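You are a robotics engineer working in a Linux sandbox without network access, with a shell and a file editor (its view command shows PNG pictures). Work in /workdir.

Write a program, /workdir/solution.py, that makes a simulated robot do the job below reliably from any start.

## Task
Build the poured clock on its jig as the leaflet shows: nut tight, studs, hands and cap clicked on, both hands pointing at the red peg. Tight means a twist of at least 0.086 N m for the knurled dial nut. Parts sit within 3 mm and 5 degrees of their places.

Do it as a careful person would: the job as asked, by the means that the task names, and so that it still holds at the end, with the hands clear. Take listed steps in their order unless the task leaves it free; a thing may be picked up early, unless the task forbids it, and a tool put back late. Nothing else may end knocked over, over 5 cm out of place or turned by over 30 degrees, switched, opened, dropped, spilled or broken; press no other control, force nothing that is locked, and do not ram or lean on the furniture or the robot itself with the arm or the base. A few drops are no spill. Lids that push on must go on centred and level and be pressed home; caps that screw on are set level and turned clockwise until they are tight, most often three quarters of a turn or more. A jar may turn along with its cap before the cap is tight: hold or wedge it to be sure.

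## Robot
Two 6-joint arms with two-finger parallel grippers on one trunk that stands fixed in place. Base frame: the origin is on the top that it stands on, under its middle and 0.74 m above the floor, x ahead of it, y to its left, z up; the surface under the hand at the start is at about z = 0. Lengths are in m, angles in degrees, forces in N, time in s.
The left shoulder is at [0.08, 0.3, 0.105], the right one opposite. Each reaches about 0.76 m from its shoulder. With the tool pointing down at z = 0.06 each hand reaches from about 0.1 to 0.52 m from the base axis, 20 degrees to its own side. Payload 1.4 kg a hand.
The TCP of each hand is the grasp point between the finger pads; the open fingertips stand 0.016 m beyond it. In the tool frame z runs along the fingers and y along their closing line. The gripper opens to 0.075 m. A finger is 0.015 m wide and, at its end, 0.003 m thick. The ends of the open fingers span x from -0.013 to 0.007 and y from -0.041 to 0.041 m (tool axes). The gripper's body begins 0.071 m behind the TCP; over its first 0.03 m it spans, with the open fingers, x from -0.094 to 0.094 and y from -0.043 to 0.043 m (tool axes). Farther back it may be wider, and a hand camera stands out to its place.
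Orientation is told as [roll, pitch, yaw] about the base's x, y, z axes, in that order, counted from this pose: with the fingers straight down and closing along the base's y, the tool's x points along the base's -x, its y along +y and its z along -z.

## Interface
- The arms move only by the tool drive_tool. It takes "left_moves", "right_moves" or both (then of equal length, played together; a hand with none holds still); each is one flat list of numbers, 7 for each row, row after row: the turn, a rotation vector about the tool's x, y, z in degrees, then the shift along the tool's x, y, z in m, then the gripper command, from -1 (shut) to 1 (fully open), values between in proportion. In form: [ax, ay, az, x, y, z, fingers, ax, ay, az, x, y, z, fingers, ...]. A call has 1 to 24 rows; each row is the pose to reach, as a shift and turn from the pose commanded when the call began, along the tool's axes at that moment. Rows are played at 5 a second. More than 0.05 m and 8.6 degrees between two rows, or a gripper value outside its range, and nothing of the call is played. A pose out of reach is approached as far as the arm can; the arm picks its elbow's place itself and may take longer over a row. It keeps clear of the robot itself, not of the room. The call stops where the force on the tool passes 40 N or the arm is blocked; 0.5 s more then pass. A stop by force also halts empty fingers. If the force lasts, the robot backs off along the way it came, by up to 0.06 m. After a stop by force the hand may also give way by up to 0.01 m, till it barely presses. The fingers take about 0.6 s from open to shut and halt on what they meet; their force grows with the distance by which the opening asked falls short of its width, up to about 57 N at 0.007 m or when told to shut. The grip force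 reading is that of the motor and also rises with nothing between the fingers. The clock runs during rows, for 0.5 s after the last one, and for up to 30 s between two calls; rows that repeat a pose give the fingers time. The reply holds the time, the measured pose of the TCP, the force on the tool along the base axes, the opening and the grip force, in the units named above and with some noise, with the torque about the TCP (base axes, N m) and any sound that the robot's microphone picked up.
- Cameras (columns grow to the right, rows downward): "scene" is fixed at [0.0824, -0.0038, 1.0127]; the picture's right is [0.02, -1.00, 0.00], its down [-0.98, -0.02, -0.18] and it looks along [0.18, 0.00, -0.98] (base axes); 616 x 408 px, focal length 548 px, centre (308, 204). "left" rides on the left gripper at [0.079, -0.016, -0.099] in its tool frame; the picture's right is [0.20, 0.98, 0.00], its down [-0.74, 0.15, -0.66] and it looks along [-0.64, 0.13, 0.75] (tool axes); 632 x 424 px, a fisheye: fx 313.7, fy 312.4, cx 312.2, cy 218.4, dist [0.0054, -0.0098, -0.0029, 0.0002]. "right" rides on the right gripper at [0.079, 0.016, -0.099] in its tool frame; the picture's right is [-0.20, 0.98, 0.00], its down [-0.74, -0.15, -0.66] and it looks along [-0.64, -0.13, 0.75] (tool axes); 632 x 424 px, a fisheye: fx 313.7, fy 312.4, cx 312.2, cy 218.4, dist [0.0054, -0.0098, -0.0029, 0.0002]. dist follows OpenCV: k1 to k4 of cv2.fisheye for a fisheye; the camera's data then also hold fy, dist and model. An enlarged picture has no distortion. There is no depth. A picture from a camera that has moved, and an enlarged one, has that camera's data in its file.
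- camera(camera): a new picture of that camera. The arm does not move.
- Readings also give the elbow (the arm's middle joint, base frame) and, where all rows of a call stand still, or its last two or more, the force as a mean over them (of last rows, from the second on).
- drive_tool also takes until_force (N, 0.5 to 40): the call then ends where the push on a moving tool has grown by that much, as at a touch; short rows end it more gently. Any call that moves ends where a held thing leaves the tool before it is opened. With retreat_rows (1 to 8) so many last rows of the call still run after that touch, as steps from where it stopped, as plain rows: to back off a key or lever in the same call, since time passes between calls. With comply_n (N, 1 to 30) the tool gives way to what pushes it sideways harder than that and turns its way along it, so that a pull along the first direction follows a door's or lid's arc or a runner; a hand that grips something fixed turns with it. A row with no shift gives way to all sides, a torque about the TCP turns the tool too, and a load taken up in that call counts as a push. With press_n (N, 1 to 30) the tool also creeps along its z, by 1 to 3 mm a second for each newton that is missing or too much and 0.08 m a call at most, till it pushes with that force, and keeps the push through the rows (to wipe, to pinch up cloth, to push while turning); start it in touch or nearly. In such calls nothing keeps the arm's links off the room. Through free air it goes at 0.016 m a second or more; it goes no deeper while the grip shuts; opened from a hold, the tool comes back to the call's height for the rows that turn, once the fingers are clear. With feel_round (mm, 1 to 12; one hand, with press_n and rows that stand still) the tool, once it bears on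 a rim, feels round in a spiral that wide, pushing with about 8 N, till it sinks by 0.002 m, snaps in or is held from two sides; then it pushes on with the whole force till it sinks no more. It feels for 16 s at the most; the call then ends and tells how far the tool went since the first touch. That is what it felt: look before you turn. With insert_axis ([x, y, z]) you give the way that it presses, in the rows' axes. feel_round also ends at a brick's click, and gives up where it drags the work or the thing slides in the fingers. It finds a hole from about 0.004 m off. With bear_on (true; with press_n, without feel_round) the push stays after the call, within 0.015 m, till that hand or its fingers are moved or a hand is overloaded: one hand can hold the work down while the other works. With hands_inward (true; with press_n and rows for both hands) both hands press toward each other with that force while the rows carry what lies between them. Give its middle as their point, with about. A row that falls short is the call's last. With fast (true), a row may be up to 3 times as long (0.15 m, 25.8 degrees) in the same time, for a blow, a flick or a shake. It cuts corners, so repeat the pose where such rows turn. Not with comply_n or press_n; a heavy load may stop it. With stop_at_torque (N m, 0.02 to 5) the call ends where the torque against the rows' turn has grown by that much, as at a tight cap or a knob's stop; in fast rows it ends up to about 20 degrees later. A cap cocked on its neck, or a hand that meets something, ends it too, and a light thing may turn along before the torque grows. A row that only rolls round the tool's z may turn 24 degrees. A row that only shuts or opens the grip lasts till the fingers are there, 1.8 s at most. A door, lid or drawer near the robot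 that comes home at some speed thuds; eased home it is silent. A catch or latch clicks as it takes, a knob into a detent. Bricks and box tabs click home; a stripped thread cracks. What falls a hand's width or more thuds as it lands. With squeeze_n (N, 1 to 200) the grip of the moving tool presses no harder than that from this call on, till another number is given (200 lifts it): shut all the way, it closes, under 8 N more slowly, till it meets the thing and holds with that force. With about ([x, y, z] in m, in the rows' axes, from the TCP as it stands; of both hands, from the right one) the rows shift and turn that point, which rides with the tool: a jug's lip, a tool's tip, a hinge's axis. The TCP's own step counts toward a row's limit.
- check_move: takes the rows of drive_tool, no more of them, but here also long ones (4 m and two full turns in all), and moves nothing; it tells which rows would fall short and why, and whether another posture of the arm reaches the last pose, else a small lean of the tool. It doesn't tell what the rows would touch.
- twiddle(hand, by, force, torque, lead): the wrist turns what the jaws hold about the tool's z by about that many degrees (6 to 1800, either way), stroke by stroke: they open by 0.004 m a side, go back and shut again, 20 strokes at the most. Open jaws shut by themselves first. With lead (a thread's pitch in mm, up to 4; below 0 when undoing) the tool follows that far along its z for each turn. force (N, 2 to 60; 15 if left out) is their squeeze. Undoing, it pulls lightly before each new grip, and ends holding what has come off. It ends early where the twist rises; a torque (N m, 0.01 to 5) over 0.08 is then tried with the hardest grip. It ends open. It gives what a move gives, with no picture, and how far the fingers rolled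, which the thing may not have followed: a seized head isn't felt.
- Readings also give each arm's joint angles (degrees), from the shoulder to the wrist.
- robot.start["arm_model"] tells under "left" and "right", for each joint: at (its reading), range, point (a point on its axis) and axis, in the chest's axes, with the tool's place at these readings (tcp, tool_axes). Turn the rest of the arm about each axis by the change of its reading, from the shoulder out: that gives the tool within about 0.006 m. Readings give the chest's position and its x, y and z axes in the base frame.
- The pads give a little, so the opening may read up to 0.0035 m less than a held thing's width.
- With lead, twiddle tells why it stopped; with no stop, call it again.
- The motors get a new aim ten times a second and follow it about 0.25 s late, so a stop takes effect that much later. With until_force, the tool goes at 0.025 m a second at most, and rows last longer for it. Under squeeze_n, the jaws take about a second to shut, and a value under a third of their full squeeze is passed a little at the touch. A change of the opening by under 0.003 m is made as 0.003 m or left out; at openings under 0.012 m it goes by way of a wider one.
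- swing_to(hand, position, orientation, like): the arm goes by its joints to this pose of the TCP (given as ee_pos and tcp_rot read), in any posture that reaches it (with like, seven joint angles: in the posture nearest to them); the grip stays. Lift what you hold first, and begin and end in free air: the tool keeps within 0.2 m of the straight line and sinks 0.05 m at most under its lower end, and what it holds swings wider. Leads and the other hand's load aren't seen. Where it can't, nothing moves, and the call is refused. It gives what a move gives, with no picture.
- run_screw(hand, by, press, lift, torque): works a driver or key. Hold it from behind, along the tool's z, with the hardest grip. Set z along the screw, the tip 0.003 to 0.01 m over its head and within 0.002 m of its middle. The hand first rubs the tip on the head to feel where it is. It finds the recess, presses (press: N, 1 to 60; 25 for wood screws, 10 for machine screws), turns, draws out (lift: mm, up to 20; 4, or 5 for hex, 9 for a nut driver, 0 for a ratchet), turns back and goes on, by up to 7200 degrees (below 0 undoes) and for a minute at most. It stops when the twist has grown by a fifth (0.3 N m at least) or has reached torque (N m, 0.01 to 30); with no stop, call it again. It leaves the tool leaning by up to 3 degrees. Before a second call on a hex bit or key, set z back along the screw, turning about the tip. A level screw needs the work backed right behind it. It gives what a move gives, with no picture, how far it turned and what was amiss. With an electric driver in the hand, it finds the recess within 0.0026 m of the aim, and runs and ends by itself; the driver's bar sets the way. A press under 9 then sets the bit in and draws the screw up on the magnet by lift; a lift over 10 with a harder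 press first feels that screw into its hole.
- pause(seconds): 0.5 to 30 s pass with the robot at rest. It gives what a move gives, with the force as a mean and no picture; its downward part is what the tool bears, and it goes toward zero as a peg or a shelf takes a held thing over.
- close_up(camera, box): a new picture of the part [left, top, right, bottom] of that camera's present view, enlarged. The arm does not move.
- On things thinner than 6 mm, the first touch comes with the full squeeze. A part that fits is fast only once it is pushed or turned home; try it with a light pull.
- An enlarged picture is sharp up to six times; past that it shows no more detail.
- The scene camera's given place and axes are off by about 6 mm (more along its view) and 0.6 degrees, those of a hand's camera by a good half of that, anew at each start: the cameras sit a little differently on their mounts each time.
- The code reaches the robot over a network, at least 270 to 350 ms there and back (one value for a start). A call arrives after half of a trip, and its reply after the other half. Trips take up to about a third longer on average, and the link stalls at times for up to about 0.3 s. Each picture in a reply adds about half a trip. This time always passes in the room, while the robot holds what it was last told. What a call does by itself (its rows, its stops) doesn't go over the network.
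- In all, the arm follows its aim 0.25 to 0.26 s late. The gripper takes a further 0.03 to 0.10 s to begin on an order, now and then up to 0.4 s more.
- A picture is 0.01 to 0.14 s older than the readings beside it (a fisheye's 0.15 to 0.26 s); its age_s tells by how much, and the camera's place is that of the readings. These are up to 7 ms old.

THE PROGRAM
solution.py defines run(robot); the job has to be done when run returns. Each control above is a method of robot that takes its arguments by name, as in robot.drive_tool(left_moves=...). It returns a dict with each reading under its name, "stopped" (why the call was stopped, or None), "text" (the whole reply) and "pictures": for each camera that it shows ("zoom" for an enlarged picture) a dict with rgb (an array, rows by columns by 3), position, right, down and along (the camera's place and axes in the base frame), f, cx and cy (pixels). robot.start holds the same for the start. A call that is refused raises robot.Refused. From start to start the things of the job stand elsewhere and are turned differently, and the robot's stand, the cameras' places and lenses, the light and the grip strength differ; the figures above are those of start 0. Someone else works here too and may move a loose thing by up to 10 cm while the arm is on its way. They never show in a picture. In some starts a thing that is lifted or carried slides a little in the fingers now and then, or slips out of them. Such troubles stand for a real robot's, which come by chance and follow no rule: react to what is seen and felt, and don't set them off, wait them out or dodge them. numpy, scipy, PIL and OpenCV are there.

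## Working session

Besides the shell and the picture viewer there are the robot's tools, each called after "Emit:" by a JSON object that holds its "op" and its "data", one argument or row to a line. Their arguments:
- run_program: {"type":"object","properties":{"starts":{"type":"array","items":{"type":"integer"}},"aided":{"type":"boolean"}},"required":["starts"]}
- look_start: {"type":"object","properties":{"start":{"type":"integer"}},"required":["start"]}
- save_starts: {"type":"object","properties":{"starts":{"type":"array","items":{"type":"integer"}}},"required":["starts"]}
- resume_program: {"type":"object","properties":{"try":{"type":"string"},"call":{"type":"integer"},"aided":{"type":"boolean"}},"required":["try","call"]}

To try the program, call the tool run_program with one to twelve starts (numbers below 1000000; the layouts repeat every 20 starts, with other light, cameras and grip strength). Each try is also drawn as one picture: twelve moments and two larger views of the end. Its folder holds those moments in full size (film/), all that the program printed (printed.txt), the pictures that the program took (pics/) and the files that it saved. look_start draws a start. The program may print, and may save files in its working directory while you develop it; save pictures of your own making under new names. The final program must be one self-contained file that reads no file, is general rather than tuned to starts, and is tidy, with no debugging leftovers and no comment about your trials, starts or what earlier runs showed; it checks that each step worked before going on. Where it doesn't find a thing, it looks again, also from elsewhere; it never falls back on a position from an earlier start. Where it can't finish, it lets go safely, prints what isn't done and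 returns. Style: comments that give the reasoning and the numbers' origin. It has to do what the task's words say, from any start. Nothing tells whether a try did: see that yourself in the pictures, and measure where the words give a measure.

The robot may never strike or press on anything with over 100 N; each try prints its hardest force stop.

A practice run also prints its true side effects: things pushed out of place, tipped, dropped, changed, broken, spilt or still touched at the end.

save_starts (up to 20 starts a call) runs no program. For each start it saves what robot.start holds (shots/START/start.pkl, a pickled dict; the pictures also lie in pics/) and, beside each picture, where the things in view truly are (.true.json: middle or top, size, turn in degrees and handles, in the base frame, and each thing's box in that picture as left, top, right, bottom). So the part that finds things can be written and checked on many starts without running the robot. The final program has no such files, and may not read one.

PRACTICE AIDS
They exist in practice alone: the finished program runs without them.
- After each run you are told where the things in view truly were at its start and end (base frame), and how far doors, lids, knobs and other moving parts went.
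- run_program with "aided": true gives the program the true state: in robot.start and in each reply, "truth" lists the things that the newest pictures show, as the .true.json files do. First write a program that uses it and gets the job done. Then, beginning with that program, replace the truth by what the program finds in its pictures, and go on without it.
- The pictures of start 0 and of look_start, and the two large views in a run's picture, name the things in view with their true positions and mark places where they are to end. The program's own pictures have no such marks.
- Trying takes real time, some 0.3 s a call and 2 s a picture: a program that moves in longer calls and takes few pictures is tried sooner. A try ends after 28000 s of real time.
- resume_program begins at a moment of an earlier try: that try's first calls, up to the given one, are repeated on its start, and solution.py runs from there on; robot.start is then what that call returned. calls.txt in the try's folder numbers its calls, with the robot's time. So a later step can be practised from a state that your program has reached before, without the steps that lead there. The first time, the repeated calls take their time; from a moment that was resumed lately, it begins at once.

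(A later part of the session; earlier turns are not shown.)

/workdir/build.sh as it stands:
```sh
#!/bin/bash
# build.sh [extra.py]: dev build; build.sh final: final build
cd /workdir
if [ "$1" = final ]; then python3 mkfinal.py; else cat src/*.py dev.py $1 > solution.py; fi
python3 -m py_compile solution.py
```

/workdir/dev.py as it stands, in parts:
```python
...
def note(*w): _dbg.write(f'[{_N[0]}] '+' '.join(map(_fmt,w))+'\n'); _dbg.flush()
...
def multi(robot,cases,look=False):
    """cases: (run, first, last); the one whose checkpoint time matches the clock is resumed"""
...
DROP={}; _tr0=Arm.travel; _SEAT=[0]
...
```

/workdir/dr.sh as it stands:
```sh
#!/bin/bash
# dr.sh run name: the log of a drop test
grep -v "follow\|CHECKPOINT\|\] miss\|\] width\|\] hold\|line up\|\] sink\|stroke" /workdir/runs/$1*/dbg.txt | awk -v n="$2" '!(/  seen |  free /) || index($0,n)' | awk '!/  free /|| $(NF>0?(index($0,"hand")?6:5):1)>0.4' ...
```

```bash
cd /workdir && cat src/h_bench.py
```

```text
# ---------------------------------------------------------------- choosing a grip

YAWS = range(-180, 180, 15)
TIP_CORNERS = np.array([[TIP_NEAR, 0, TIP_Z], [TIP_FAR, 0, TIP_Z]])
# For turning a part over: the point of the pads that takes it, and the middle of the round side that they take.
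PAD, WAIST = TIP_CORNERS.mean(0) - 2.7 * MM * UP, 3.9 * MM * UP


@functools.lru_cache(None)
def hand_points(opening):
    """Points on the fingers' edges and ends, close enough not to miss a pin, on the camera and on the body's far side."""
    points = []
    for up in np.r_[0, 2, 4:54:3, 54:70.1:1.5] * MM:
        far, thickness = finger_section(up)
        rim = (far, TIP_NEAR) if up > 0.02 else np.linspace(far, TIP_NEAR, 4 + int(up / 0.005))
        points += [(x, side * (opening / 2 + out), TIP_Z - up) for x in rim for side in (1, -1)
                   for out in np.linspace(0, thickness, 2 + int(thickness / 0.007))]
    points += [(x, y, z) for x, _, z in GRIPPER[3:5] for y in np.linspace(-0.03, 0.03, 13)]
    points += [(-0.096, y, z) for y in np.linspace(-0.043, 0.043, 13) for z in np.arange(-0.11, -0.055, 0.004)]
    return np.array(points)


def tips_at(point, yaw, lean):
    """The tool pose whose fingertips cross the upright through point, with their lower corner level with it."""
    R = tool_axes(yaw, lean)
    near, far = TIP_CORNERS @ R.T
    crossing = far + (near - far) * (0.5 + 0.43 * np.sin(np.radians(lean)))
    return Pose(point - flat(crossing, min(near[2], far[2])), R)


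def off_floor(pose, floor):
    """The tool pose, raised as far as the fingertips need to clear a floor."""
    return pose.moved(UP * max(floor + 1.2 * MM - (pose @ TIP_CORNERS)[:, 2].min(), 0))


def upright_grips(thing):
    """(cost, tool pose, opening) of the grips in which an upright thing can be mounted.

    A lean of 16 degrees suits the arms' reach best. A hand's hub sits firmly between the pads only at multiples of
    45 degrees to its blade; the fingers should keep off the blade, and the camera should see it.
    """
    kind = thing.kind
    if thing.shape is FACE:
        yield from face_grips(thing)
        return
    yaws = {0: dict.fromkeys(YAWS, 0), 90: dict.fromkeys(range(0, 360, 90), 0),
            360: {-45: 0, 0: 0.3, 45: 0.8, 135: 1, -135: 1, 180: 1, 90: 3, -90: 3}}[kind.period]
    for yaw, lean in itertools.product(yaws, (16, 8, 24, 0, 32, -12)):
        cost = abs(lean - 16) / 6 + yaws[yaw]
        for extra, gap in ((0, 12 * MM), (3, 7 * MM)):
            yield cost + extra, thing.pose @ tips_at(UP * kind.tips, yaw, lean), kind.width + gap


def face_grips(face):
    """The face is far wider than the jaws. One fingertip's corner goes into a stud hole, the other takes the rim."""
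    lean, opening, depth = 35, 31 * MM, 5 * MM - face.kind.tips
    slope = np.tan(np.radians(lean))
    for hole, side in itertools.product(range(0, 360, 90), (90, -90)):
        R = tool_axes(hole + side, lean)
        # The corner is shifted so that the part of it that dips under the surface lies in the middle of the hole.
        corner = (heading(hole) * (0.062 + opening / 2) + UP * face.kind.tips
                  - heading(hole + side) * depth * (1 / slope - slope) / 2)
        yield 0, face.pose @ Pose(corner - R @ TIP_CORNERS[0], R), opening


def centred(thing, tool, pose):
    """A gripped thing's pose, shifted into the middle between the pads; only the face is not held round its axis."""
    across = tool.R[:, 1]
    return pose.moved(across * (across @ (tool.p - pose @ WAIST)) * (thing.shape is not FACE))


def pad_grips(thing, yaws, leans):
    """(cost, tool pose, opening) of grips that take a thing round its waist, however it rests."""
    for yaw, lean, (cost, gap) in itertools.product(yaws, leans, ((0, 12 * MM), (3, 7 * MM))):
        R = tool_axes(yaw, lean)
        yield cost, off_floor(Pose(thing.pose @ WAIST - R @ PAD, R), thing.floor), thing.kind.width + gap


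def turning_grips(thing, back=(-32, -28, -24, -20), forth=(36, 40, 44, 48)):
    """Grips from which leaning the hand the other way turns the thing toward upright.

    The fingers' far corners touch the table at a lean of -37 degrees, and the camera at 52.
    """
    if tilt_of(thing.pose) > 135:
        return list(pad_grips(thing, YAWS, (*back, *forth)))
    top = bearing(thing.pose.R[:, 2])
    return [*pad_grips(thing, [top], back), *pad_grips(thing, [top + 180], forth)]


def carrying_grips(thing):
    """Grips that only have to move a thing. The jaws swing a lying one round if they meet it askew."""
    if thing.kind.period and quarter_of(thing.pose) == 0:
        return upright_grips(thing)
    yaws = bearing(thing.pose.R[:, 2]) + np.array([0, 180]) if thing.kind.period else YAWS
    return [(cost + 6 * abs(grip.R[:, 1] @ thing.pose.R[:, 2]), grip, opening)
            for cost, grip, opening in pad_grips(thing, yaws, (0, 16, -16, -24, -32))]


def cheapest(options):
    """The options whose first entry, their cost, is finite, in order of that cost."""
    return sorted((option for option in options if option[0] < np.inf), key=lambda option: option[0])


class Planner:
    """Rates the poses of one arm among the things as they stand now."""

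    def __init__(self, arm, things):
        self.arm, self.things, self.costs, self.reachable = arm, things, {}, {}

    @staticmethod
    def key(pose):
        return (*np.round(pose.p / (2 * MM)), *np.round(pose.R[:, :2].ravel() * 30))

    def cost(self, pose, opening):
        """0 with 4 mm of room and 10 degrees to every joint's limit, more with less, infinite without."""
        key = (*self.key(pose), opening)
        if key not in self.costs:
            self.costs[key] = np.inf
            # The fingertips are meant to be near their floor, so their room is taken 4 mm higher. The rest of
            # the hand is not, and it is given twice the room.
            points = hand_points(opening)
            tips = points[:, 2] > TIP_Z - 0.012
            touching, higher = gaps(np.array([pose @ points, pose @ points + 4 * MM * UP]), self.things)
            room = min(higher[tips].min(), touching[~tips].min() / 2 + MM)
            if touching.min() > 0 and room > 0.8 * MM and touching[points[:, 2] < -0.02].min() > 3 * MM:
                slack = min(self.arm.slack(pose), self.arm.slack(pose.moved(UP * 0.025)))
                twist = wrap(bearing(np.cross(pose.R[:, 1], UP)) - bearing(self.arm.outward(pose.p)))
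                # The robot holds the camera about 50 mm off the arm's upright axis.
                inward = max(0.075 - min(length(self.arm.outward(p)) for p in pose @ GRIPPER), 0)
                if slack > 1 and (covered := length(self.arm.aside(pose))) < 0.029:
                    self.costs[key] = (2 * max(4 - room / MM, 0) + 0.3 * max(10 - slack, 0) + abs(twist) / 90
                                       + 150 * (inward + covered))
        return self.costs[key]

    def can_reach(self, pose):
        key = self.key(pose)
        if key not in self.reachable:
            self.reachable[key] = self.arm.can_reach(pose)
        return self.reachable[key]

    def plan(self, thing, grips, goals):
        """The cheapest (grip, opening, goal, tool pose there) that is clear at both ends, or None.

        goals gives (cost, pose of the thing) for each way that the thing may be held.
        """
        starts = [(extra + self.cost(grip, opening), grip, opening) for extra, grip, opening in grips]
        best, least = None, np.inf
        for cost, grip, opening in cheapest(starts):
            held = grip.inv() @ thing.pose
            for more, goal in cheapest(goals(held) if cost < least else []):
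                if cost + more >= least:
                    break
                end = goal @ held.inv()
                total = cost + more + self.cost(end, thing.kind.width + LET_GO)
                if total < least - 0.1 and self.can_reach(grip) and self.can_reach(end):
                    best, least = (grip, opening, goal, end), total
        note("plan", thing.kind.name, float(least), *((best[0], best[1] * 1000, best[3]) if best else ()))
        return best


# ---------------------------------------------------------------- the things on the table

class Bench:
    """Keeps track of the things, and finds, turns and takes the loose ones."""

    def __init__(self, cell):
        self.cell = cell
        self.fixed = []  # the jig, the board and what is mounted
        self.loose = {}  # by name: the sightings, likeliest first
        self.keep_out = []
        self.astray = set()  # the kinds of which one has been gripped but is not on its seat
        self.stand = None  # where the face last lay level
        self.awkward = []  # places at which no useful grip was found
        self.doubtful = []  # places of sightings that have come to nothing
        pictures = tour(cell)
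        calibrate(cell, pictures)
        self.sort_out(pictures)

    def mounted(self, name):
        return [thing for thing in self.fixed if thing.kind.name == name]

    def others(self, thing=None):
        """All things but this one, without the unlikely sightings."""
        likely = [other for name, seen in self.loose.items() for other in seen[:KINDS[name].count - len(self.mounted(name))]]
        return [other for other in self.fixed + likely if other is not thing]

    def hiding(self, thing):
        return [other for other in self.others(thing) if other.kind.name != "board" or thing.floor > 0]

    def follow(self, overview, kind):
        """Find the jig or the board. If it has been moved since it was last seen, what is mounted has gone along."""
        riders = [thing for thing in self.fixed if (thing.shape is BOARD) == (kind.shape is BOARD)]
        seen = overview.find(kind, [], [], [(kind.level, 0)])[:1]
        if not riders:
            self.fixed += seen
            return
        before = self.mounted(kind.name)[0].pose
        fits = [overview.outlined(kind, pose, []) for pose in [before] + [thing.pose for thing in seen]]
        score, now = fits[-1] if fits[-1][0] > fits[0][0] + 0.05 else fits[0]
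        note("follow", kind.name, *[f[0] for f in fits], (now.pose.p - before.p) * 1000)
        if score < CHANCE and kind is DIAL:
            raise Lost("the clock is not seen to sit on its jig")
        if score > CHANCE and length(flat(now.pose.p - before.p)) > 3 * MM:
            angle = bearing(now.pose.R[:, 0]) - bearing(before.R[:, 0])
            motion = about(before.p, UP * angle).moved(flat(now.pose.p - before.p))
            for thing in riders:
                thing.pose = motion @ thing.pose

    def sort_out(self, pictures):
        """Find all that is not mounted yet. Once the face is on, it hides the jig and is looked for in its stead."""
        overview, self.loose = Overview(pictures, self.cell.arms, self.cell.roofs, self.astray), {}
        for kind in (DIAL if self.mounted("face") else KINDS["jig"], KINDS["board"]):
            self.follow(overview, kind)
        for name, kind in KINDS.items():
            if kind.width and len(self.mounted(name)) < kind.count:
                # What has slipped from the fingers may lie on the clock, or on the table in the shade.
                levels = [(kind.level, 0)] + [(0.048 if self.mounted("face") else 0.037, 0)] * (kind in self.astray)
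                levels += [(0.006, 0.45)] * (kind.shape not in (FACE, MOVEMENT))
                floors = [other for other in self.others() if other.kind.rest is not None] + self.mounted("movement")
                self.loose[name] = overview.find(kind, self.others(), floors, levels)
        self.keep_out = [Thing(None, Pose(flat(arm.model.point[0])), shape=FOOT) for arm in self.cell.arms.values()]
        for board in self.mounted("board"):
            self.keep_out.append(Thing(None, Pose([(board.pose @ BOARD.points)[:, 0].max(), 0, 0]), shape=BEYOND))

    def look_round(self):
        self.sort_out(tour(self.cell))

    def the(self, name):
        """The jig, the board or a part that is mounted."""
        if not self.mounted(name):
            self.look_round()
        if not self.mounted(name):
            raise Trouble(f"the {name} is nowhere to be seen")
        return self.mounted(name)[0]

    def planner(self, arm, thing):
        return Planner(arm, self.others(thing) + self.keep_out)

    def use(self, hand):
        """This arm, with the other one out of its way."""
        other = self.cell.arms["left" if hand == "right" else "right"]
        if other.side * other.pose.p[1] < 0.35:
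            park(other)
        return self.cell.arms[hand]

    # ------------------------------------------------------------ looking

    def look(self, arm, things, margin):
        """A close-up of as much of the things as lies near the hand."""
        if arm.load is not None:
            arm.load.pose = arm.pose @ arm.load.held
        points = np.vstack([thing.pose @ thing.shape.points for thing in things])
        distance = np.linalg.norm(points - arm.pose.p, axis=1)
        return Edges(arm.close_up(points[distance < max(0.085, np.percentile(distance, 20))], margin + 2 * MM))

    def spot(self, arm, thing, reach, sure=False, yaws=(0,)):
        """Measure a resting thing anew and return the score. Unless it is sure to be there, it is lost if it is not seen."""
        edges, tilted = self.look(arm, [thing], reach), tilt_of(thing.pose) > 0.01
        aslant = tilted and not thing.kind.tilts
        # In a flat view, a slight error of the camera's height would pass for a long shift along the floor.
        grazing = unit(edges.picture.pose.p - thing.pose.p)[2] < 0.3
        spread = [2 * aslant, 2 * aslant, 3 * bool(thing.kind.period or tilted), 3, 3, 1.0 * (aslant or grazing)]
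        poses = [about(thing.pose.p, UP * yaw) @ thing.pose for yaw in yaws]
        score, pose = fit(edges, thing.shape, poses, reach, spread, self.hiding(thing))
        note("spot", thing.kind.name, score, pose.p * 1000, tilt_of(pose), (pose.p - thing.pose.p) * 1000)
        if score < SEEN and not sure:
            raise Lost(f"the {thing.kind.name} is not where it was seen")
        if score > CHANCE:
            thing.pose = pose
        return score

    def face_toward(self, arm, thing, lean, beyond=0.0):
        """Bring the camera to a clear view of a thing; the more the hand leans, the flatter is the view.

        beyond: how far the fingertips stand past the thing, so that they hide less of it.
        """
        planner = self.planner(arm, thing)
        over, views = flat(thing.middle, (thing.pose @ thing.shape.points)[:, 2].max() + 0.015), []
        for yaw, other_lean, lift in itertools.product(YAWS, range(-16, 45, 12), (0, 0.025)):
            pose = tips_at(over + heading(yaw) * beyond + UP * lift, yaw, other_lean)
            sight = np.linspace(over - 0.018 * UP, pose @ arm.eye.p, 40)[3:]
            hidden = gaps(sight, planner.things).min() < 2 * MM
            views.append((abs(other_lean - lean) / 6 + 12 * hidden + 120 * lift + planner.cost(pose, 0.05), pose))
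< truncated lines 286-304 >
...d an empty hole of the face passes for a stud that is sunk into it.
            if free[0] > 1.25 * evidence and gaps(free[3] @ WAIST, self.fixed) > MM:
                _, *scores, pose = free
                lowest = (pose @ thing.shape.points)[:, 2].min()
                thing.floor = min(floors_at(thing.kind, pose.p, self.fixed), key=lambda z: abs(z - lowest))
        if min(scores) < CHANCE or sum(scores) < 1:
            raise Lost(f"the {thing.kind.name} is not where it was seen")
        thing.pose = pose

    def examine(self, arm, thing):
        """Go and see in close-ups whether a sighting is true, and how the thing rests."""
        kind = thing.kind
        if kind.tilts:
            self.posture(arm, thing)
        else:
            self.face_toward(arm, thing, 8)
            self.spot(arm, thing, 10 * MM, yaws=(0, -5, 5) if kind.period else (0,))
        if any(length(flat(other.middle - thing.middle)) < 0.7 * kind.width for other in self.mounted(kind.name)):
            raise Lost(f"that {kind.name} is mounted already")
        if thing.shape is FACE and (self.stand is None or tilt_of(thing.pose) < 0.01):
            self.stand = thing.pose

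    def locate(self, name):
        """The arm for a thing of this name, and the thing as it rests now; looks round again if none is seen."""
        def doubt(thing):
            return sum(length(thing.middle - place) < 0.01 for place in self.doubtful)
        for _ in range(3):
            for thing in sorted(self.loose[name], key=doubt):
                arm = self.use("left" if thing.pose.p[1] > 0.14 or name == "face" else "right")
                try:
                    self.examine(arm, thing)
                    return arm, thing
                except Lost:
                    self.loose[name].remove(thing)
            self.look_round()
        raise Trouble(f"the {name} is nowhere to be seen")

    def look_at_seat(self, kind, seat, top):
        """A part that slips over its seat may drop onto its pin, up to top above the seat: too high for a survey."""
        arm, thing = self.use("right"), Thing(kind, seat.moved(UP * top / 2))
        self.face_toward(arm, thing, 20)
        edges = self.look(arm, [thing], top / 2)
        poses = [about(seat.p, UP * yaw) @ seat.moved(UP * z) for z in np.arange(0, top, MM)
                 for yaw in (range(-42, 43, 3) if kind.period else [0])]
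        slant = 3 * (not kind.tilts)
        score, thing.pose = fit(edges, kind.shape, poses, 2 * MM, [slant, slant, 3, 1, 1, 1], self.fixed)
        note("at seat", kind.name, score, (thing.pose.p - seat.p) * 1000, tilt_of(thing.pose))
        if score > 0.5:
            thing.floor = (thing.pose @ kind.shape.points)[:, 2].min()
            elsewhere = [other for other in self.loose[kind.name] if length(flat(other.pose.p - seat.p)) > kind.width]
            self.loose[kind.name] = [thing] + elsewhere

    def check_hold(self, arm, edges=None, hidden_by=()):
        """Measure how the load sits in the fingers. If it has slid, it has gone down and swung about the pads."""
        thing = arm.load
        edges = edges or self.look(arm, [thing], 4 * MM)
        tool = edges.picture.tool
        before, across = centred(thing, tool, tool @ thing.held), unit(flat(tool.R[:, 1]))
        frame, spread = np.column_stack([np.cross(across, UP), across, UP]), [1.5, 1.5, 1, 0.4, 0.3, 0.3]
        score, pose = refine([edges], thing.shape, before, spread, hidden_by, frame=frame)
        if thing.shape in (HOUR, MINUTE):  # a hand can also spin, which only its blade shows
            spun = [refine([edges], thing.shape, pose @ Pose(R=turn(UP * spin)), spread, hidden_by, frame=frame)
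                    for spin in range(-18, 19, 3)]
            score, pose = max(spun, key=lambda entry: explained(edges, thing.shape, *entry, hidden_by))
        note("hold", thing.kind.name, score, frame.T @ (pose.p - before.p) * 1000, frame.T @ turn_of(pose.R @ before.R.T))
        if score < 0.68 + 0.07 * bool(thing.kind.period):
            slid = [(about(tool @ PAD, swing * across) @ pose).moved(-UP * drop * MM)
                    for swing in range(-30, 31, 6) for drop in np.arange(-2, 7, 0.5)]
            fits = [refine([edges], thing.shape, start, spread, hidden_by, frame=frame)
                    for start in search(edges, thing.shape, slid, 0, hidden_by)[:3]]
            if thing.kind.period:  # the face also sags and a hand rolls, which moves their far edges a long way
                loose = [3, 3, 2, 1, 1, 3] if thing.shape is FACE else [3, 3, 3, 1, 0.3, 1]
                fits.append(refine([edges], thing.shape, before, loose, hidden_by, FAR_REACHES, frame))
            other_score, other = max(fits, key=lambda entry: entry[0], default=(0, pose))
            if other_score > max(score + (0.04 if thing.kind.period else 0.1), SEEN):
                score, pose = other_score, other
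                note("NOTE slid", thing.kind.name, score, frame.T @ (pose.p - before.p) * 1000, frame.T @ turn_of(pose.R @ before.R.T))
        thing.held = tool.inv() @ pose
        thing.pose = tool @ thing.held

    # ------------------------------------------------------------ taking and leaving

    def grip(self, arm, thing, grip, opening, square=True):
        """Shut the fingers on the thing, looking at it again on the way down. square: the pads meet it squarely."""
        kind, local = thing.kind, thing.pose.inv() @ grip
        hover = 8 * MM + min((thing.pose @ thing.shape.points)[:, 2].max() - (grip @ TIP_CORNERS)[:, 2].min(), 0.014)
        aside = arm.aside(grip)
        arm.travel(grip.moved(UP * hover + aside), opening, shake=0.3)
        self.spot(arm, thing, 5 * MM, sure=aside.any())  # the face's rim may hide it from here
        grip = thing.pose @ local
        arm.go(grip.moved(UP * (hover - 3 * MM) + aside), shake=0.3)
        arm.go(grip.moved(-UP * 0.5 * MM), stride=2 * MM, touch=True, shake=0.3)
        if arm.pose.p[2] < grip.p[2] - 0.8 * MM:  # from so low a grip the fingertips would meet the seat first
            arm.go(grip.moved(UP * (grip.p[2] - arm.pose.p[2] - 0.5 * MM)), touch=True, shake=0.3)
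        note("miss", (arm.pose.p - grip.p) * 1000)
        if arm.pose.p[2] - grip.p[2] > 2.2 * MM:
            arm.blocked.append(grip)
            raise Lost(f"the fingers do not get down to the {kind.name}")
        self.astray.add(kind)
        arm.set_fingers(0, 7, squeeze_n=kind.squeeze)
        note("width", arm.width * 1000)
        if not -5 * MM < arm.width - kind.width < 4 * MM:
            arm.set_fingers(opening, 4)
            arm.blocked.append(grip)
            self.doubtful.append(thing.middle)
            raise Lost(f"the fingers have missed the {kind.name}")
        thing.pose = centred(thing, arm.pose, thing.pose)
        # The pads give by about 1 mm; a small part that keeps them wider apart and looks wrong has swung round.
        if square and self.spot(arm, thing, 2 * MM, sure=True) < SEEN and kind.tilts and arm.width > kind.width - 0.6 * MM:
            arm.set_fingers(opening, 4)
            raise Stuck(f"the {kind.name} is pinched askew")
        arm.load, thing.held = thing, arm.pose.inv() @ thing.pose

    def take(self, arm, thing, grip, opening, square=True):
        self.grip(arm, thing, grip, opening, square)
        self.loose[thing.kind.name].remove(thing)
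        arm.go(arm.pose.moved(UP * 0.014 + arm.aside(arm.pose)), stride=3.5 * MM)
        if square:
            self.check_hold(arm)

    def release(self, arm):
        """Stop pressing, open the fingers a little and rise off the thing."""
        thing = arm.load
        arm.go(arm.pose, touch=True)
        thing.pose, arm.load = arm.pose @ thing.held, None
        arm.set_fingers(0.031 if thing.shape is FACE else thing.kind.width + LET_GO, 4)
        arm.go(arm.pose.moved(UP * 0.022), stride=6 * MM)

    def clear_places(self, arm, thing):
        """The places nearest to a thing that are level and bare all round it, and where a hand can lean any way."""
        places, things = GRID[::20, ::20].reshape(-1, 3), self.others(thing) + self.keep_out
        places = [p for p in places if 0.19 < length(arm.outward(p)) < 0.33 and -0.48 < p[1] * -arm.side < 0.02
                  and p[0] > 0.12 and length(p) > 0.175 and all(length(p - spot) > 0.04 for spot in self.awkward)]
        size = np.linalg.norm(thing.shape.points[:, :2], axis=1).max() + 0.016
        around, found = np.array([heading(angle) * size * part for angle in YAWS for part in (0.3, 0.65, 1)]), []
        for place in sorted(places, key=lambda p: length(p - thing.pose.p)):
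            for z in (0, BOARD.blocks[0][2]):
                discs = np.array([flat(place, level) + around for level in (z - MM, z + MM, DIAL.level - MM)])
                under, *over = gaps(discs, things)
                if np.min(over) > 0 > under.max():
                    found.append(flat(place, z))
        return found[:10]

    def resting_goals(self, arm, thing, tilt, planner):
        """For Planner.plan: poses in which to set a thing down, so that it settles at this tilt.

        A stud stands safely only in the rack. Anything that is still to be turned needs room for the next grip.
        """
        kind = thing.kind
        if kind.shape is FACE:  # it goes back on its stand, turned a good way toward the peg
            missing = bearing(self.the("jig").pose.R[:, 0]) - bearing(self.stand.R[:, 0])
            return lambda held: [(abs(wrap(missing - angle)) / 20, about(self.stand.p, UP * angle) @ self.stand)
                                 for angle in YAWS]
        holes = [hole for hole in rack_holes(self.the("board")) if gaps(hole + 4 * MM * UP, self.others(thing)) > 2 * MM]
        in_rack = kind.shape is STUD and tilt == 0
        places = holes if in_rack else self.clear_places(arm, thing)
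        steepest = 50 if kind.shape is MOVEMENT else 27  # from up to so many degrees it tips back into place

        @functools.lru_cache(None)
        def next_cost(index, top):
            lying = Thing(kind, kind.resting(places[index], turn(UP * top) @ turn([0, 90, 0])), places[index][2])
            return min([20] + [planner.cost(grip, opening) for _, grip, opening in turning_grips(lying, [-28], [44])])

        def goals(held):
            misses = {lean: abs(tilt_of(Pose(R=tool_axes(0, lean)) @ held) - tilt) for lean in range(-32, 49, 4)}
            for lean, yaw in itertools.product(sorted(misses, key=lambda a: misses[a] + abs(a) / 50)[:5], YAWS):
                R = tool_axes(yaw, lean) @ held.R
                for index, place in enumerate(places if misses[lean] < steepest else ()):
                    goal = kind.resting(place, R)
                    if in_rack:  # the stem in the hole, and the head's lower edge on the rack
                        goal = Pose(place + flat(2.5 * MM * R[:, 2], 7 * MM * length(R[:2, 2])), R)
                    later = next_cost(index, round(bearing(R[:, 2]) / 15) * 15) if tilt == 90 else 0
                    yield misses[lean] / 2 + later, off_floor(goal @ held.inv(), place[2]) @ held
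        return goals

    def set_down(self, arm, goal, end):
        """Leave the load at a resting goal, with the tool at end; it becomes the first sighting of its kind."""
        thing = arm.load
        end = end.moved(flat(goal @ thing.kind.middle - end @ thing.held @ thing.kind.middle))
        arm.travel(end.moved(UP * 8 * MM), shake=0.3)
        arm.go(end.moved(-UP * MM), stride=1.5 * MM, touch=True, shake=0.3)
        if thing.shape is STUD and tilt_of(goal) < 45:
            circle(arm, end.moved(-UP * MM))
        note("set down", (arm.pose.p - end.p) * 1000, arm.reading("wrist_force"))
        self.release(arm)
        thing.floor = min(floors_at(thing.kind, thing.middle, self.fixed), key=lambda z: abs(z - goal.p[2]))
        if not thing.kind.tilts and quarter_of(goal) == 0:
            thing.pose = Pose(flat(thing.pose.p, thing.floor), turn(UP * bearing(thing.pose.R[:, 0])))
        self.loose[thing.kind.name].insert(0, thing)

    def put_away(self):
        """Let go of whatever is held; a loose thing is set down at a clear place."""
        for arm in self.cell.arms.values():
            if arm.load in self.fixed:
                self.release(arm)
            elif arm.load is not None:
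                thing = arm.load
                arm.go(*arm.route(arm.pose)[:3])
                planner = self.planner(arm, thing)
                for tilt in (quarter_of(arm.pose @ thing.held), 0, *thing.kind.tilts):
                    ends = [(cost + planner.cost(end := goal @ thing.held.inv(), thing.kind.width + LET_GO), goal, end)
                            for cost, goal in self.resting_goals(arm, thing, tilt, planner)(thing.held)]
                    place = next((place for _, *place in cheapest(ends) if planner.can_reach(place[1])), None)
                    if place:
                        self.set_down(arm, *place)
                        break
                else:
                    raise Trouble(f"there is no place to put the {thing.kind.name} down")

    def fetch(self, name, seats):
        """Take a thing in a grip that suits one of the seats; returns the arm and that seat.

        A thing that has tumbled is turned a quarter at a time: taken with the hand leaning one way, and set down
        with it leaning the other way. A thing in a tight spot is first carried to a clear one.
        """
        for _ in range(8):
            arm, thing = self.locate(name)
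            planner, tilt, square = self.planner(arm, thing), quarter_of(thing.pose), True
            if tilt == 0:
                plan = planner.plan(thing, upright_grips(thing), lambda held: [(0, seat) for seat in seats])
                if plan:
                    self.take(arm, thing, *plan[:2])
                    return arm, plan[2]
            else:
                plan = planner.plan(thing, turning_grips(thing), self.resting_goals(arm, thing, tilt - 90, planner))
            if not plan:
                self.awkward.append(flat(thing.middle))
                square = abs(thing.pose.R[2, 2]) > 0.95
                for goal_tilt in [tilt] + [90] * (not square):
                    plan = plan or planner.plan(thing, carrying_grips(thing),
                                                self.resting_goals(arm, thing, goal_tilt, planner))
            if not plan:
                self.doubtful.append(thing.middle)
                raise Lost(f"there is no way to grip the {name} as it is seen")
            self.take(arm, thing, *plan[:2], square)
            self.set_down(arm, *plan[2:])
        raise Trouble(f"the {name} does not come to stand upright")


def circle(arm, pose):
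    """Rub round in a spiral from 3 mm out to the middle: a part that rests on a rim drops in on the way."""
    arm.go(*[pose.moved(heading(90 * row) * 3 * MM * (1 - row / 22)) for row in range(23)], touch=True)
```

```bash
cd /workdir && cat src/i_steps.py
```

```text
# ---------------------------------------------------------------- mounting a part

def line_up(bench, arm, seat, mark, height):
    """Bring the load to a height over its seat, and return the seat as it is seen from here.

    mark is a thing that is fixed to the seat. Both it and the load are measured in the same picture, so that
    the arm's own errors cancel.
    """
    for _ in range(3):
        edges = bench.look(arm, [arm.load] + [mark], 3 * MM)
        beside = [thing for thing in bench.fixed if thing.kind.name != "board"]
        bench.check_hold(arm, edges, beside)
        hidden_by = [arm.load] + [thing for thing in beside if thing.kind is not mark.kind]
        score, pose = fit(edges, mark.shape, [mark.pose], 4 * MM, [0, 0, mark.shape is JIG, 2, 2, 0], hidden_by)
        if score < SEEN:
            raise Lost(f"the seat of the {arm.load.kind.name} is not where it was")
        seat, mark.pose = pose @ mark.pose.inv() @ seat, pose
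        goal = seat @ arm.load.held.inv()
        miss = length(flat(goal.p - arm.pose.p))
        note("line up", score, seat.p * 1000, (goal.p - arm.pose.p) * 1000, turn_of(goal.R @ arm.pose.R.T))
        if miss > 0.3 * MM:
            arm.go(goal.moved(UP * height), shake=0.4)
        if miss < 1.5 * MM:
            break
    return seat


def feel_round(arm, _):
    """The robot's own search, for a hub whose bore has caught the shaft: circling only drags that round the shaft."""
    arm.drive(([0.0] * 6 + [arm.fingers]) * 3, press_n=3, feel_round=3, insert_axis=(-UP @ arm.read_pose.R).tolist())
    arm.aim = None


def sinks(arm, seat, height, searches):
    """Lower the load to a height over its seat, past a rim that could stop it; tells whether it got there.

    Friction leaves the hand up to 1.5 mm high; each height is chosen 3.5 mm or more under its rim.
    """
    goal = (seat @ arm.load.held.inv()).moved(UP * height)

    def is_down():
        return arm.pose.p[2] - goal.p[2] < 2.1 * MM
    arm.go(goal, stride=1.5 * MM, touch=True, shake=0.3)
    note("sink", height * 1000, (arm.pose.p - goal.p) * 1000, arm.reading("wrist_force"))
    if not is_down() and arm.pose.p[2] - goal.p[2] < 3.5 * MM:
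        arm.go(goal.moved(-UP * 1.5 * MM), touch=True, shake=0.3)
        note("  circled nudge", (arm.pose.p - goal.p) * 1000, arm.reading("wrist_force"))
    for seek in searches:
        if not is_down():
            # Bearing on the rim with 2 mm of command, about 4 N, the part can slide.
            arm.go(bearing_on := Pose(flat(goal.p, arm.pose.p[2] - 2 * MM), goal.R), touch=True)
            seek(arm, bearing_on)
            arm.go(goal, stride=1.5 * MM, touch=True, shake=0.3)
            note("  circled " + seek.__name__, height * 1000, (arm.pose.p - goal.p) * 1000, arm.reading("wrist_force"))
    return is_down() and length(flat(arm.pose.p - goal.p)) < 2.5 * MM  # farther out it has slid down beside its pin


def lay(_, arm, goal):
    """Set the load down; past its last rim nothing can hold it up."""
    arm.go(goal.moved(-UP * 0.5 * MM), stride=1.5 * MM, touch=True, shake=0.3)
    note("laid", (arm.pose.p - goal.p) * 1000, arm.reading("wrist_force"))
    return True


def lay_face(bench, arm, goal):
    """The pinch lets the face tilt, so its peg hole can be left on the peg's tip, 8 mm up: then it is swung to and fro."""
    face = arm.load
    seat = goal @ face.held
    for swing in (0, 2, -2, 4, -4):
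        lay(bench, arm, about(seat.p, UP * swing) @ goal)
        bench.check_hold(arm)
        note("face flat", face.pose.p * 1000, tilt_of(face.pose), (face.pose @ [PEG_RADIUS * MM, 0, 0])[2] * 1000)
        if max(face.pose.p[2], (face.pose @ [PEG_RADIUS * MM, 0, 0])[2]) < seat.p[2] + 4 * MM:
            return True
    return False


def press(bench, arm, goal):
    """Press the load home; tells whether it snapped.

    That takes about 15 N, and the soft arm gives 2 N for each mm of command. From 25 N on, a push on a stud would
    tip the face over the jig's posts.
    """
    for depth in np.arange(1, 17, 1.25) * MM:
        if not bench.cell.unsnapped or arm.reading("wrist_force")[2] > 21 or arm.pose.p[2] < goal.p[2] - 3 * MM:
            break
        arm.go(goal.moved(-UP * depth), touch=True)
    note("pressed", depth * 1000, arm.reading("wrist_force"), (arm.pose.p - goal.p) * 1000, int(not bench.cell.unsnapped))
    return not bench.cell.unsnapped


def point_and_press(bench, arm, goal):
    """A hand cannot be turned once it is home, so its blade gets a last look while the hub is free on the shaft."""
    hand = arm.load
    wanted = bearing((goal @ hand.held).R[:, 0])
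    for _ in range(3):
        bench.check_hold(arm, hidden_by=bench.mounted("face"))
        error = wrap(bearing(hand.pose.R[:, 0]) - wanted)
        note("blade off by", error)
        if abs(error) < 1:
            break
        goal = about(hand.pose.p, -UP * error) @ Pose(flat(arm.pose.p, goal.p[2]), arm.pose.R)
        arm.go(goal.moved(UP * 1.5 * MM), touch=True, shake=0.3)
    return press(bench, arm, goal)


def mount(bench, name, seat, mark, looks, rims, finish):
    """Fetch a part, put it on its seat and see that it sits there.

    looks: the heights (mm) at which it is lined up; rims: the further heights that it has to sink to.
    """
    kind = KINDS[name]
    if kind in bench.astray and kind.shape not in (MOVEMENT, FACE):
        bench.look_at_seat(kind, seat, (looks[0] - 4) * MM)
    arm, seat = bench.fetch(name, [seat @ Pose(R=turn(UP * yaw)) for yaw in range(0, 360, kind.period or 15)])
    thing, bench.cell.unsnapped = arm.load, 1
    arm.travel((seat @ thing.held.inv()).moved(UP * (looks[0] + 2) * MM), shake=0.4)
    # Only a part that is held for pressing stays put in the fingers under the 8 N of the robot's own search.
    searches = {press: [circle, feel_round], point_and_press: [feel_round]}.get(finish, [circle])
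    for _ in range(3):
        for height in (*looks, *rims):
            if height != looks[0] and not sinks(arm, seat, height * MM, searches):
                break
            if height in looks:
                seat = line_up(bench, arm, seat, mark, height * MM)
        else:
            if finish(bench, arm, seat @ thing.held.inv()):
                bench.release(arm)
                thing.pose, thing.floor = seat, seat.p[2]
                # What has snapped home is fast, even if the light leaves its outline faint.
                bench.spot(arm, thing, 2.5 * MM, sure=not bench.cell.unsnapped)
                bench.fixed.append(thing)
                bench.astray.discard(kind)
                return thing
        clear_of_pin = (seat @ thing.held.inv()).p[2] + (looks[0] + 4) * MM
        arm.go(Pose(flat(arm.pose.p, clear_of_pin), arm.pose.R), stride=3 * MM, shake=0.4)
    raise Stuck(f"the {name} does not go onto its seat")


# ---------------------------------------------------------------- the leaflet's steps

def on_shaft(bench, height):
    """The pose at this height (mm) over the movement's underside, on its axis and facing the red peg."""
    pegged = (bench.mounted("face") or [bench.the("jig")])[0]
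    return Pose(bench.the("movement").pose.p + UP * height * MM, turn(UP * bearing(pegged.pose.R[:, 0])))


def as_mark(thing, shape=None):
    return Thing(thing.kind, thing.pose, shape=shape)


def shaft_mark(bench):
    """The shaft with all that is mounted on it over the face."""
    bodies = [(0, 0, SHAFT_PROFILE)] + [drum(radius, z, z + height) for name, radius, z, height in [
        ("nut", 10.8, NUT_SEAT, 8), ("hour hand", 7.5, HOUR_SEAT, 7.6), ("minute hand", 7.5, MINUTE_SEAT, 7.6)]
        if bench.mounted(name)]
    return as_mark(bench.the("movement"), Shape(bodies, spacing=0.5))


# Heights over the movement's underside (mm). The nut first rests on the thread's start, 4 mm over its seat.
WASHER_SEAT, FACE_SEAT, NUT_SEAT, NUT_START, HOUR_SEAT, MINUTE_SEAT, CAP_SEAT = 16, 20, 25, 29, 34, 41.7, 49.5


def mount_movement(bench):
    jig = bench.the("jig")
    mount(bench, "movement", jig.pose.moved(UP * 18 * MM), as_mark(jig), [12], [4], lay)


def mount_washer(bench):
    mount(bench, "washer", on_shaft(bench, WASHER_SEAT), as_mark(bench.the("movement")), [42, 21], [13], lay)


def mount_face(bench):
    face = mount(bench, "face", on_shaft(bench, FACE_SEAT), as_mark(bench.the("jig")), [39], [17, 10, 3], lay_face)
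    bench.cell.roofs.append(face)


def start_nut(bench):
    mount(bench, "nut", on_shaft(bench, NUT_START), shaft_mark(bench), [29, 8], [0.5], lay)


def nut_strokes(bench, point):
    """The arm, lean and yaws (clockwise) of the longest stroke round the nut; an upright hand is preferred."""
    strokes = []
    for arm, lean in itertools.product(bench.cell.arms.values(), (0, 8, 16, 24)):
        planner = bench.planner(arm, bench.the("nut"))
        yaws = bearing(arm.outward(point)) + np.arange(105, -106, -7)
        for free, run in itertools.groupby(yaws, lambda yaw: planner.cost(tips_at(point, yaw, lean), 0.031) < 4):
            strokes.append((arm, lean, list(run) if free else []))
    return max(strokes, key=lambda stroke: len(stroke[2]) - stroke[1] - 20 * length(stroke[0].outward(point)))


def nut_height(bench, arm):
    """Measure the shaft and the nut on it; returns how far the nut still stands over its seat."""
    nut, movement = bench.the("nut"), bench.the("movement")
    edges, hidden_by = bench.look(arm, [nut], 0.012), bench.mounted("face")
    poses = [movement.pose.moved(UP * z * MM) for z in np.arange(-1, 2.1, 0.5)]
    score, shaft = fit(edges, SHAFT, poses, 3 * MM, [0, 0, 0, 1, 1, 1], hidden_by + [nut])
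    poses = [shaft.moved(UP * z * MM) for z in np.arange(NUT_SEAT - 1, NUT_START + 3, 0.5)]
    nut_score, nut.pose = fit(edges, NUT, poses, 0.3 * MM, [0, 0, 0, 0.1, 0.1, 1], [Thing(None, shaft, shape=SHAFT)])
    note("nut", score, nut_score, shaft.p * 1000, (nut.pose.p - shaft.p) * 1000)
    if min(score, nut_score) < SEEN:
        raise Lost("the nut is not seen on the shaft")
    return nut.pose.p[2] - shaft.p[2] - NUT_SEAT * MM


def tighten_nut(bench):
    """Turn the nut down stroke by stroke, till the twist stops the hand twice running with the nut on the face.

    The stop of 0.12 N m lies over the 0.086 that count as tight, but the twist grows by only 0.007 N m a degree and
    its reading scatters by 0.02. So a last nip with the hardest grip takes it to about 0.2, which the thread bears.
    The nut takes six turns; the fingers stay level with its middle all the way.
    """
    nut = bench.the("nut")
    arm, lean, yaws = nut_strokes(bench, on_shaft(bench, NUT_SEAT + 2).p)
    if len(yaws) < 10:
        raise Trouble("there is no room to turn the nut")
    arm, height = bench.use(arm.hand), on_shaft(bench, NUT_SEAT + 2).p[2]
    slow = np.arange(yaws[0], yaws[0] - 60, -3)
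    note("strokes", arm.hand, lean, yaws[0], yaws[-1])

    def grips(yaws):
        return [tips_at(flat(nut.pose.p, height), yaw, lean) for yaw in yaws]

    def is_stopped(stroke, squeeze, twist):
        """Grip, turn through the stroke's yaws or till the twist is reached, let go and turn back."""
        arm.set_fingers(0, 7, squeeze_n=squeeze)
        if abs(arm.width - nut.kind.width) > 3 * MM:
            arm.set_fingers(0.031, 4)
            raise Lost("the fingers have missed the nut")
        first = arm.pose
        stopped = arm.go(*grips(stroke[1:]), touch=True, stop_at_torque=twist)["stopped"]
        angle = (bearing(first.R[:, 1]) - bearing(arm.pose.R[:, 1]) + 20) % 360 - 20
        note("stroke", angle, twist, bool(stopped), arm.width * 1000)
        arm.set_fingers(0.031, 4)
        arm.go(*grips([yaw for yaw in yaws[::-1] if yaw > yaws[0] - angle] or yaws[:1]), shake=0.3)
        return bool(stopped)

    arm.travel(grips(yaws)[0].moved(UP * 0.016), 0.031, shake=0.3)
    nut_height(bench, arm)
    arm.go(grips(yaws)[0], stride=3 * MM, shake=0.3)
    for _ in range(int(10 * 360 / (yaws[0] - yaws[-1])) + 5):
        if all(is_stopped(stroke, nut.kind.squeeze, 0.12) for stroke in (yaws, slow)) and nut_height(bench, arm) < 0.8 * MM:
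            is_stopped(slow[:12], 57, 0.2)
            arm.go(arm.pose.moved(UP * 0.022), stride=6 * MM)
            return
    raise Trouble("the nut does not get tight")


def mount_stud(bench):
    face = bench.the("face")
    holes = [face.pose @ Pose(np.array([x, y, 5]) * MM) for x, y in STUD_HOLES]
    seat = Pose(next(hole for hole in holes if gaps(hole.p + 4 * MM * UP, bench.mounted("stud")) > 0.01).p)
    mount(bench, "stud", seat, Thing(face.kind, seat, shape=HOLE), [7.5], [1], press)


def mount_hour_hand(bench):
    mount(bench, "hour hand", on_shaft(bench, HOUR_SEAT), shaft_mark(bench), [23.5, 10.5], [1], point_and_press)


def mount_minute_hand(bench):
    mount(bench, "minute hand", on_shaft(bench, MINUTE_SEAT), shaft_mark(bench), [15.5, 9.5], [1], point_and_press)


def mount_cap(bench):
    mount(bench, "cap", on_shaft(bench, CAP_SEAT), shaft_mark(bench), [7.5], [1], press)


def read_dial(bench, *hands):
    """Measure the face from above; returns by how many degrees each of these hands points past the peg's hole."""
    face = bench.the("face")
    arm = bench.use("right")
    bench.face_toward(arm, Thing(face.kind, on_shaft(bench, 50), shape=CAP), -4, beyond=0.03)
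    edges, on_top = Edges(arm.close_up(face.pose @ FACE.points, 0)), [t for t in bench.fixed if t.pose.p[2] > face.pose.p[2]]
    for thing in (face, *hands):
        poses = [about(thing.pose.p, UP * yaw) @ thing.pose for yaw in range(-20, 21, 2)]
        hidden_by = [other for other in on_top if other.pose.p[2] > thing.pose.p[2]]
        score, thing.pose = fit(edges, thing.shape, poses, 4 * MM, [0, 0, 3, 2, 2, 0], hidden_by)
        note("dial", thing.kind.name, score, thing.pose.p * 1000, bearing(thing.pose.R[:, 0]))
        if score < SEEN:
            raise Lost(f"the {thing.kind.name} is not seen on the clock")
    shaft = bench.the("movement")
    shaft.pose = Pose(flat(face.pose.p, shaft.pose.p[2]), shaft.pose.R)
    return [wrap(bearing(hand.pose.R[:, 0]) - bearing(face.pose.R[:, 0])) for hand in hands]


def seat_afresh(bench, thing, angle):
    """Take a pressed part again, ease it up by 2.5 mm, which frees it but keeps it on its pin, turn it and press it."""
    arm, seat = bench.use("right"), about(thing.pose.p, UP * angle) @ thing.pose
    plan = bench.planner(arm, thing).plan(thing, upright_grips(thing), lambda held: [(0, seat)])
    if plan:
        bench.grip(arm, thing, *plan[:2])
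        goal = about(thing.pose.p, UP * angle) @ arm.pose
        arm.go(arm.pose.moved(UP * 2.5 * MM), goal.moved(UP * 2.5 * MM), touch=True, shake=0.3)
        press(bench, arm, goal)
        bench.release(arm)
        thing.pose = seat


def check_seat(bench):
    """See that the part pressed last has stayed home, and that a hand points at the peg.

    The peg has a degree of play in the face, so a hand that is over 3.5 degrees off the face's hole is set again.
    """
    thing = bench.fixed[-1]
    for allowed in (3.5, 3.5, 5):
        error = read_dial(bench, thing)[0] if thing.kind.period else 0
        note("hand off by", float(error), bench.cell.unsnapped)
        if abs(error) < allowed and not bench.cell.unsnapped:
            return
        if allowed < 5:
            seat_afresh(bench, thing, -error)
    raise Trouble(f"the {thing.kind.name} does not sit as it should")


def check_hands(bench):
    errors = read_dial(bench, bench.the("hour hand"), bench.the("minute hand"))
    if max(map(abs, errors)) > 5:
        raise Trouble("a hand has turned away from the peg")


# What each step achieves, and its stages; a stage that goes wrong is begun again by itself.
STEPS = [("movement in the nest", mount_movement),
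         ("washer on the shaft", mount_washer),
         ("face on the shaft and the peg", mount_face),
         ("nut tight", start_nut, tighten_nut, read_dial),
         *[(f"stud {number} clicked in", mount_stud, check_seat) for number in (1, 2, 3, 4)],
         ("hour hand clicked on, pointing at the peg", mount_hour_hand, check_seat),
         ("minute hand clicked on, pointing at the peg", mount_minute_hand, check_seat),
         ("cap clicked on, with both hands still at the peg", mount_cap, check_seat, check_hands)]


def attempt(bench, stage):
    """Do a stage; where it goes wrong, put down what is held, look round if a thing is lost, and begin again."""
    trouble = None
    for _ in range(10):
        try:
            bench.put_away()
            if isinstance(trouble, Lost):
                bench.look_round()
            return stage(bench)
        except (Lost, Stuck) as error:
            note("LOST", error)
            trouble = error
    raise trouble


def stand_clear(cell):
    """Park both arms. A load that found no better place is lowered till it touches, and left there."""
    for arm in sorted(cell.arms.values(), key=lambda arm: abs(arm.pose.p[1])):
        with contextlib.suppress(Trouble):
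            if arm.load is not None:
                arm.go(Pose(flat(arm.pose.p, TIP_Z), arm.pose.R), stride=5 * MM, touch=True, until_force=12)
                arm.load = None
                arm.set_fingers(min(arm.width + LET_GO, FULL_OPENING), 4)
        with contextlib.suppress(Trouble):
            park(arm)


def run(robot):
    cell, bench, steps = Cell(robot), None, list(STEPS)
    try:
        bench = Bench(cell)
        while steps:
            for stage in steps[0][1:]:
                attempt(bench, stage)
            steps.pop(0)
        print("The clock is built.")
    except FAILURES as trouble:
        print(f"Stopped: {trouble}. Not done: {'; '.join(step[0] for step in steps)}.")
        with contextlib.suppress(*FAILURES):
            if bench:
                bench.put_away()
    finally:
        stand_clear(cell)
```

```bash
cd /workdir && cat > x.py <<'EOF'
def run(robot):
    DROP.update({'washer':[(-4,-34,1),(6,0,1)],'nut':[(0,0,1),(5,0,1),(0,-30,1),(0,-8,0)]})
    try: multi(robot,[('045_start70',1,4)])
    except Trouble as t: note('TROUBLE',t)
EOF
./build.sh x.py; ls runs | tail -3
```

```text
066_start70
067_start70
068_start70
```

Emit:
{"op": "resume_program", "data": {
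  "try": "045_start70",
  "call": 184,
  "aided": true
}}

```text
start 70: the program ran to its end; ended at 2786 s after 776 calls; force stops 0; side effects: none; picture: runs/069_start70/film.png
truly, at the start (base frame, m): clock jig middle [0.289, 0.0, 0.023], turned -171.0 degrees; clock movement middle [0.342, -0.167, 0.036], turned -76.0 degrees; rubber washer middle [0.306, -0.264, 0.018], turned -94.0 degrees; poured clock face middle [0.314, 0.256, 0.034], turned -107.0 degrees; knurled dial nut middle [0.26, -0.346, 0.013], turned -130.0 degrees; hour stud middle [0.253, -0.165, 0.02], turned -94.0 degrees; hour stud middle [0.175, -0.192, 0.007], turned 97.0 degrees; hour stud middle [0.247, -0.249, 0.02], turned -94.0 degrees; hour stud middle [0.244, -0.291, 0.02], turned -94.0 degrees; short hour hand middle [0.391, -0.27, 0.02], turned -94.0 degrees; long minute hand middle [0.373, -0.324, 0.02], turned -94.0 degrees; centre cap middle [0.333, -0.392, 0.014], turned 82.0 degrees; clock face board middle [0.314, 0.256, 0.016], turned -107.0 degrees; clock parts board middle [0.326, -0.265, 0.011], turned -94.0 degrees; purple t-shirt middle [0.568, 0.397, 0.035], its own corners (two of the hem, then the upper outer ends) [[0.649, 0.392, 0.002], [0.573, 0.374, 0.001], [0.552, 0.495, 0.001], [0.629, 0.324, 0.003]], the middle of its top edge [0.476, 0.45, 0.002], 17% lying open; pair of blue shorts middle [0.583, -0.434, 0.034], its own corners (two of the hem, then the upper outer ends) [[0.629, -0.444, 0.001], [0.62, -0.315, 0.001], [0.516, -0.316, 0.006], [0.49, -0.464, 0.002]], the middle of its top edge [0.563, -0.358, 0.001], 18% lying open
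truly, at the end (base frame, m): clock jig middle [0.289, 0.0, 0.023], turned -171.0 degrees; clock movement middle [0.293, 0.0, 0.053], turned -73.0 degrees; poured clock face middle [0.293, 0.001, 0.049], turned -163.0 degrees; knurled dial nut middle [0.293, 0.0, 0.059], turned -53.0 degrees; hour stud middle [0.253, -0.165, 0.02], turned -94.0 degrees; hour stud middle [0.175, -0.192, 0.007], turned 97.0 degrees; hour stud middle [0.247, -0.249, 0.02], turned -94.0 degrees; hour stud middle [0.244, -0.291, 0.02], turned -94.0 degrees; short hour hand middle [0.391, -0.27, 0.02], turned -94.0 degrees; long minute hand middle [0.373, -0.324, 0.02], turned -94.0 degrees; centre cap middle [0.333, -0.392, 0.014], turned 82.0 degrees; clock parts board middle [0.326, -0.265, 0.011], turned -94.0 degrees; clock face board middle [0.314, 0.256, 0.016], turned -107.0 degrees; purple t-shirt middle [0.568, 0.397, 0.035], its own corners (two of the hem, then the upper outer ends) [[0.649, 0.392, 0.002], [0.573, 0.374, 0.001], [0.552, 0.495, 0.001], [0.629, 0.324, 0.003]], the middle of its top edge [0.476, 0.45, 0.002], 17% lying open; pair of blue shorts middle [0.583, -0.434, 0.034], its own corners (two of the hem, then the upper outer ends) [[0.629, -0.444, 0.001], [0.62, -0.315, 0.001], [0.516, -0.316, 0.006], [0.49, -0.464, 0.002]], the middle of its top edge [0.563, -0.358, 0.001], 18% lying open
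```

```bash
cd /workdir && W=130 ./dr.sh 069 XX | grep -v "  free\|\] plan.*[0-9])$\|LOST dropped" | awk '!/\] spot/ || $4<0.5' | head -90; cat runs/069*/printed.txt | tail -3
```

```text
[184] ===== washer 1
[209] DROPPED washer -4 -34 1
[289] TRUTH rubber washer [0.297, -0.055, 0.02] 113.00 tilt 180
[292] at seat washer 0.12 [-0.9  1.2  9.2] 2.14
[312] DROPPED washer 6 0 1
[391] TRUTH rubber washer [0.352, -0.002, 0.02] 157.00 tilt 180
[394] at seat washer 0.12 [-0.9  1.6 37.5] 2.55
[422] laid [-0.5 -0.4 -0.1] [1.8 1.8 1.7]
[426] ===== face 2
[450] laid [ 0.  -0.8  0.1] [ 0.4 -0.6  1.3]
[451] face flat [289.3   0.4  37.6] 0.17 37.40
[455] ===== start_nut 3
[463] posture nut 0.75 0.83 [ 260.  -346.2    9. ] 0.00 [ 0.6 -0.6  0. ] 201.79
[484] DROPPED nut 0 0 1
[563] TRUTH knurled dial nut [0.288, 0.001, 0.051] -61.00 tilt 0
[563] TRUTH long minute hand [0.373, -0.324, 0.02] -94.00 tilt 0
[566] at seat nut 0.68 [-1.7  0.   0.8] 0.00
[572] posture nut 0.63 0.76 [286.4   1.1  47.8] 0.00 [ 0.  0. -0.] 184.67
[591] DROPPED nut 5 0 1
[670] TRUTH knurled dial nut [0.293, 0.0, 0.059] -53.00 tilt 0
[670] TRUTH long minute hand [0.373, -0.324, 0.02] -94.00 tilt 0
[673] at seat nut 0.12 [-1.7  0.8  0.2] 0.00
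[681] posture nut 0.18 0.32 [ 347.7 -315.4   19.8] 90.00 [ 0.5  7.1 10.8] 10.61
[681] NOTE free posture 0.13 0.57 [ 346.1 -324.6   17. ] 16.28 57.20
[688] posture nut 0.21 0.20 [ 375.1 -271.6   19.8] 90.00 [-1.8 -4.2 10.8] 0.41
[688] NOTE free posture 0.39 0.26 [ 383.8 -274.1   12.9] 122.15 42.44
[694] posture nut 0.45 0.20 [ 394.6 -273.4   19.8] 90.00 [-6.6 -1.3 10.8] 44.81
[694] NOTE free posture 0.63 0.18 [ 418.4 -272.7    9.3] 45.01 88.22
[774] TRUTH knurled dial nut [0.293, 0.0, 0.059] -53.00 tilt 0
[774] TRUTH long minute hand [0.373, -0.324, 0.02] -94.00 tilt 0
[781] posture nut 0.15 0.27 [ 344.  -327.6    9. ] 0.00 [-2.7 -5.4  0. ] 5.94
[781] NOTE free posture 0.17 0.61 [ 346.2 -322.8   17.4] 15.90 66.37
[788] posture nut 0.21 0.20 [ 374.6 -264.1   19.8] 90.00 [-2.   2.7 10.8] 1.69
[788] NOTE free posture 0.36 0.23 [ 384.7 -264.9   26.8] 121.57 36.77
[868] TRUTH knurled dial nut [0.293, 0.0, 0.059] -53.00 tilt 0
[868] TRUTH long minute hand [0.373, -0.324, 0.02] -94.00 tilt 0
[874] posture nut 0.21 0.18 [ 347.8 -314.    19.8] 90.00 [ 1.5  7.4 10.8] -3.11
[874] NOTE free posture 0.18 0.67 [ 347.9 -315.6   21.5] 15.76 90.11
[880] posture nut 0.21 0.20 [ 367.5 -264.2   19.8] 90.00 [-9.3  3.  10.8] 2.25
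[880] NOTE free posture 0.21 0.59 [ 373.  -258.8   28.5] 161.28 66.45
[960] TRUTH knurled dial nut [0.293, 0.0, 0.059] -53.00 tilt 0
[960] TRUTH long minute hand [0.373, -0.324, 0.02] -94.00 tilt 0
[960] FAILED y", line 1678, in locate
    raise Trouble(f"the {name} is nowhere to be seen")
<run_path>.Trouble: the nut is nowhere to be seen

[960] TROUBLE the nut is nowhere to be seen
```

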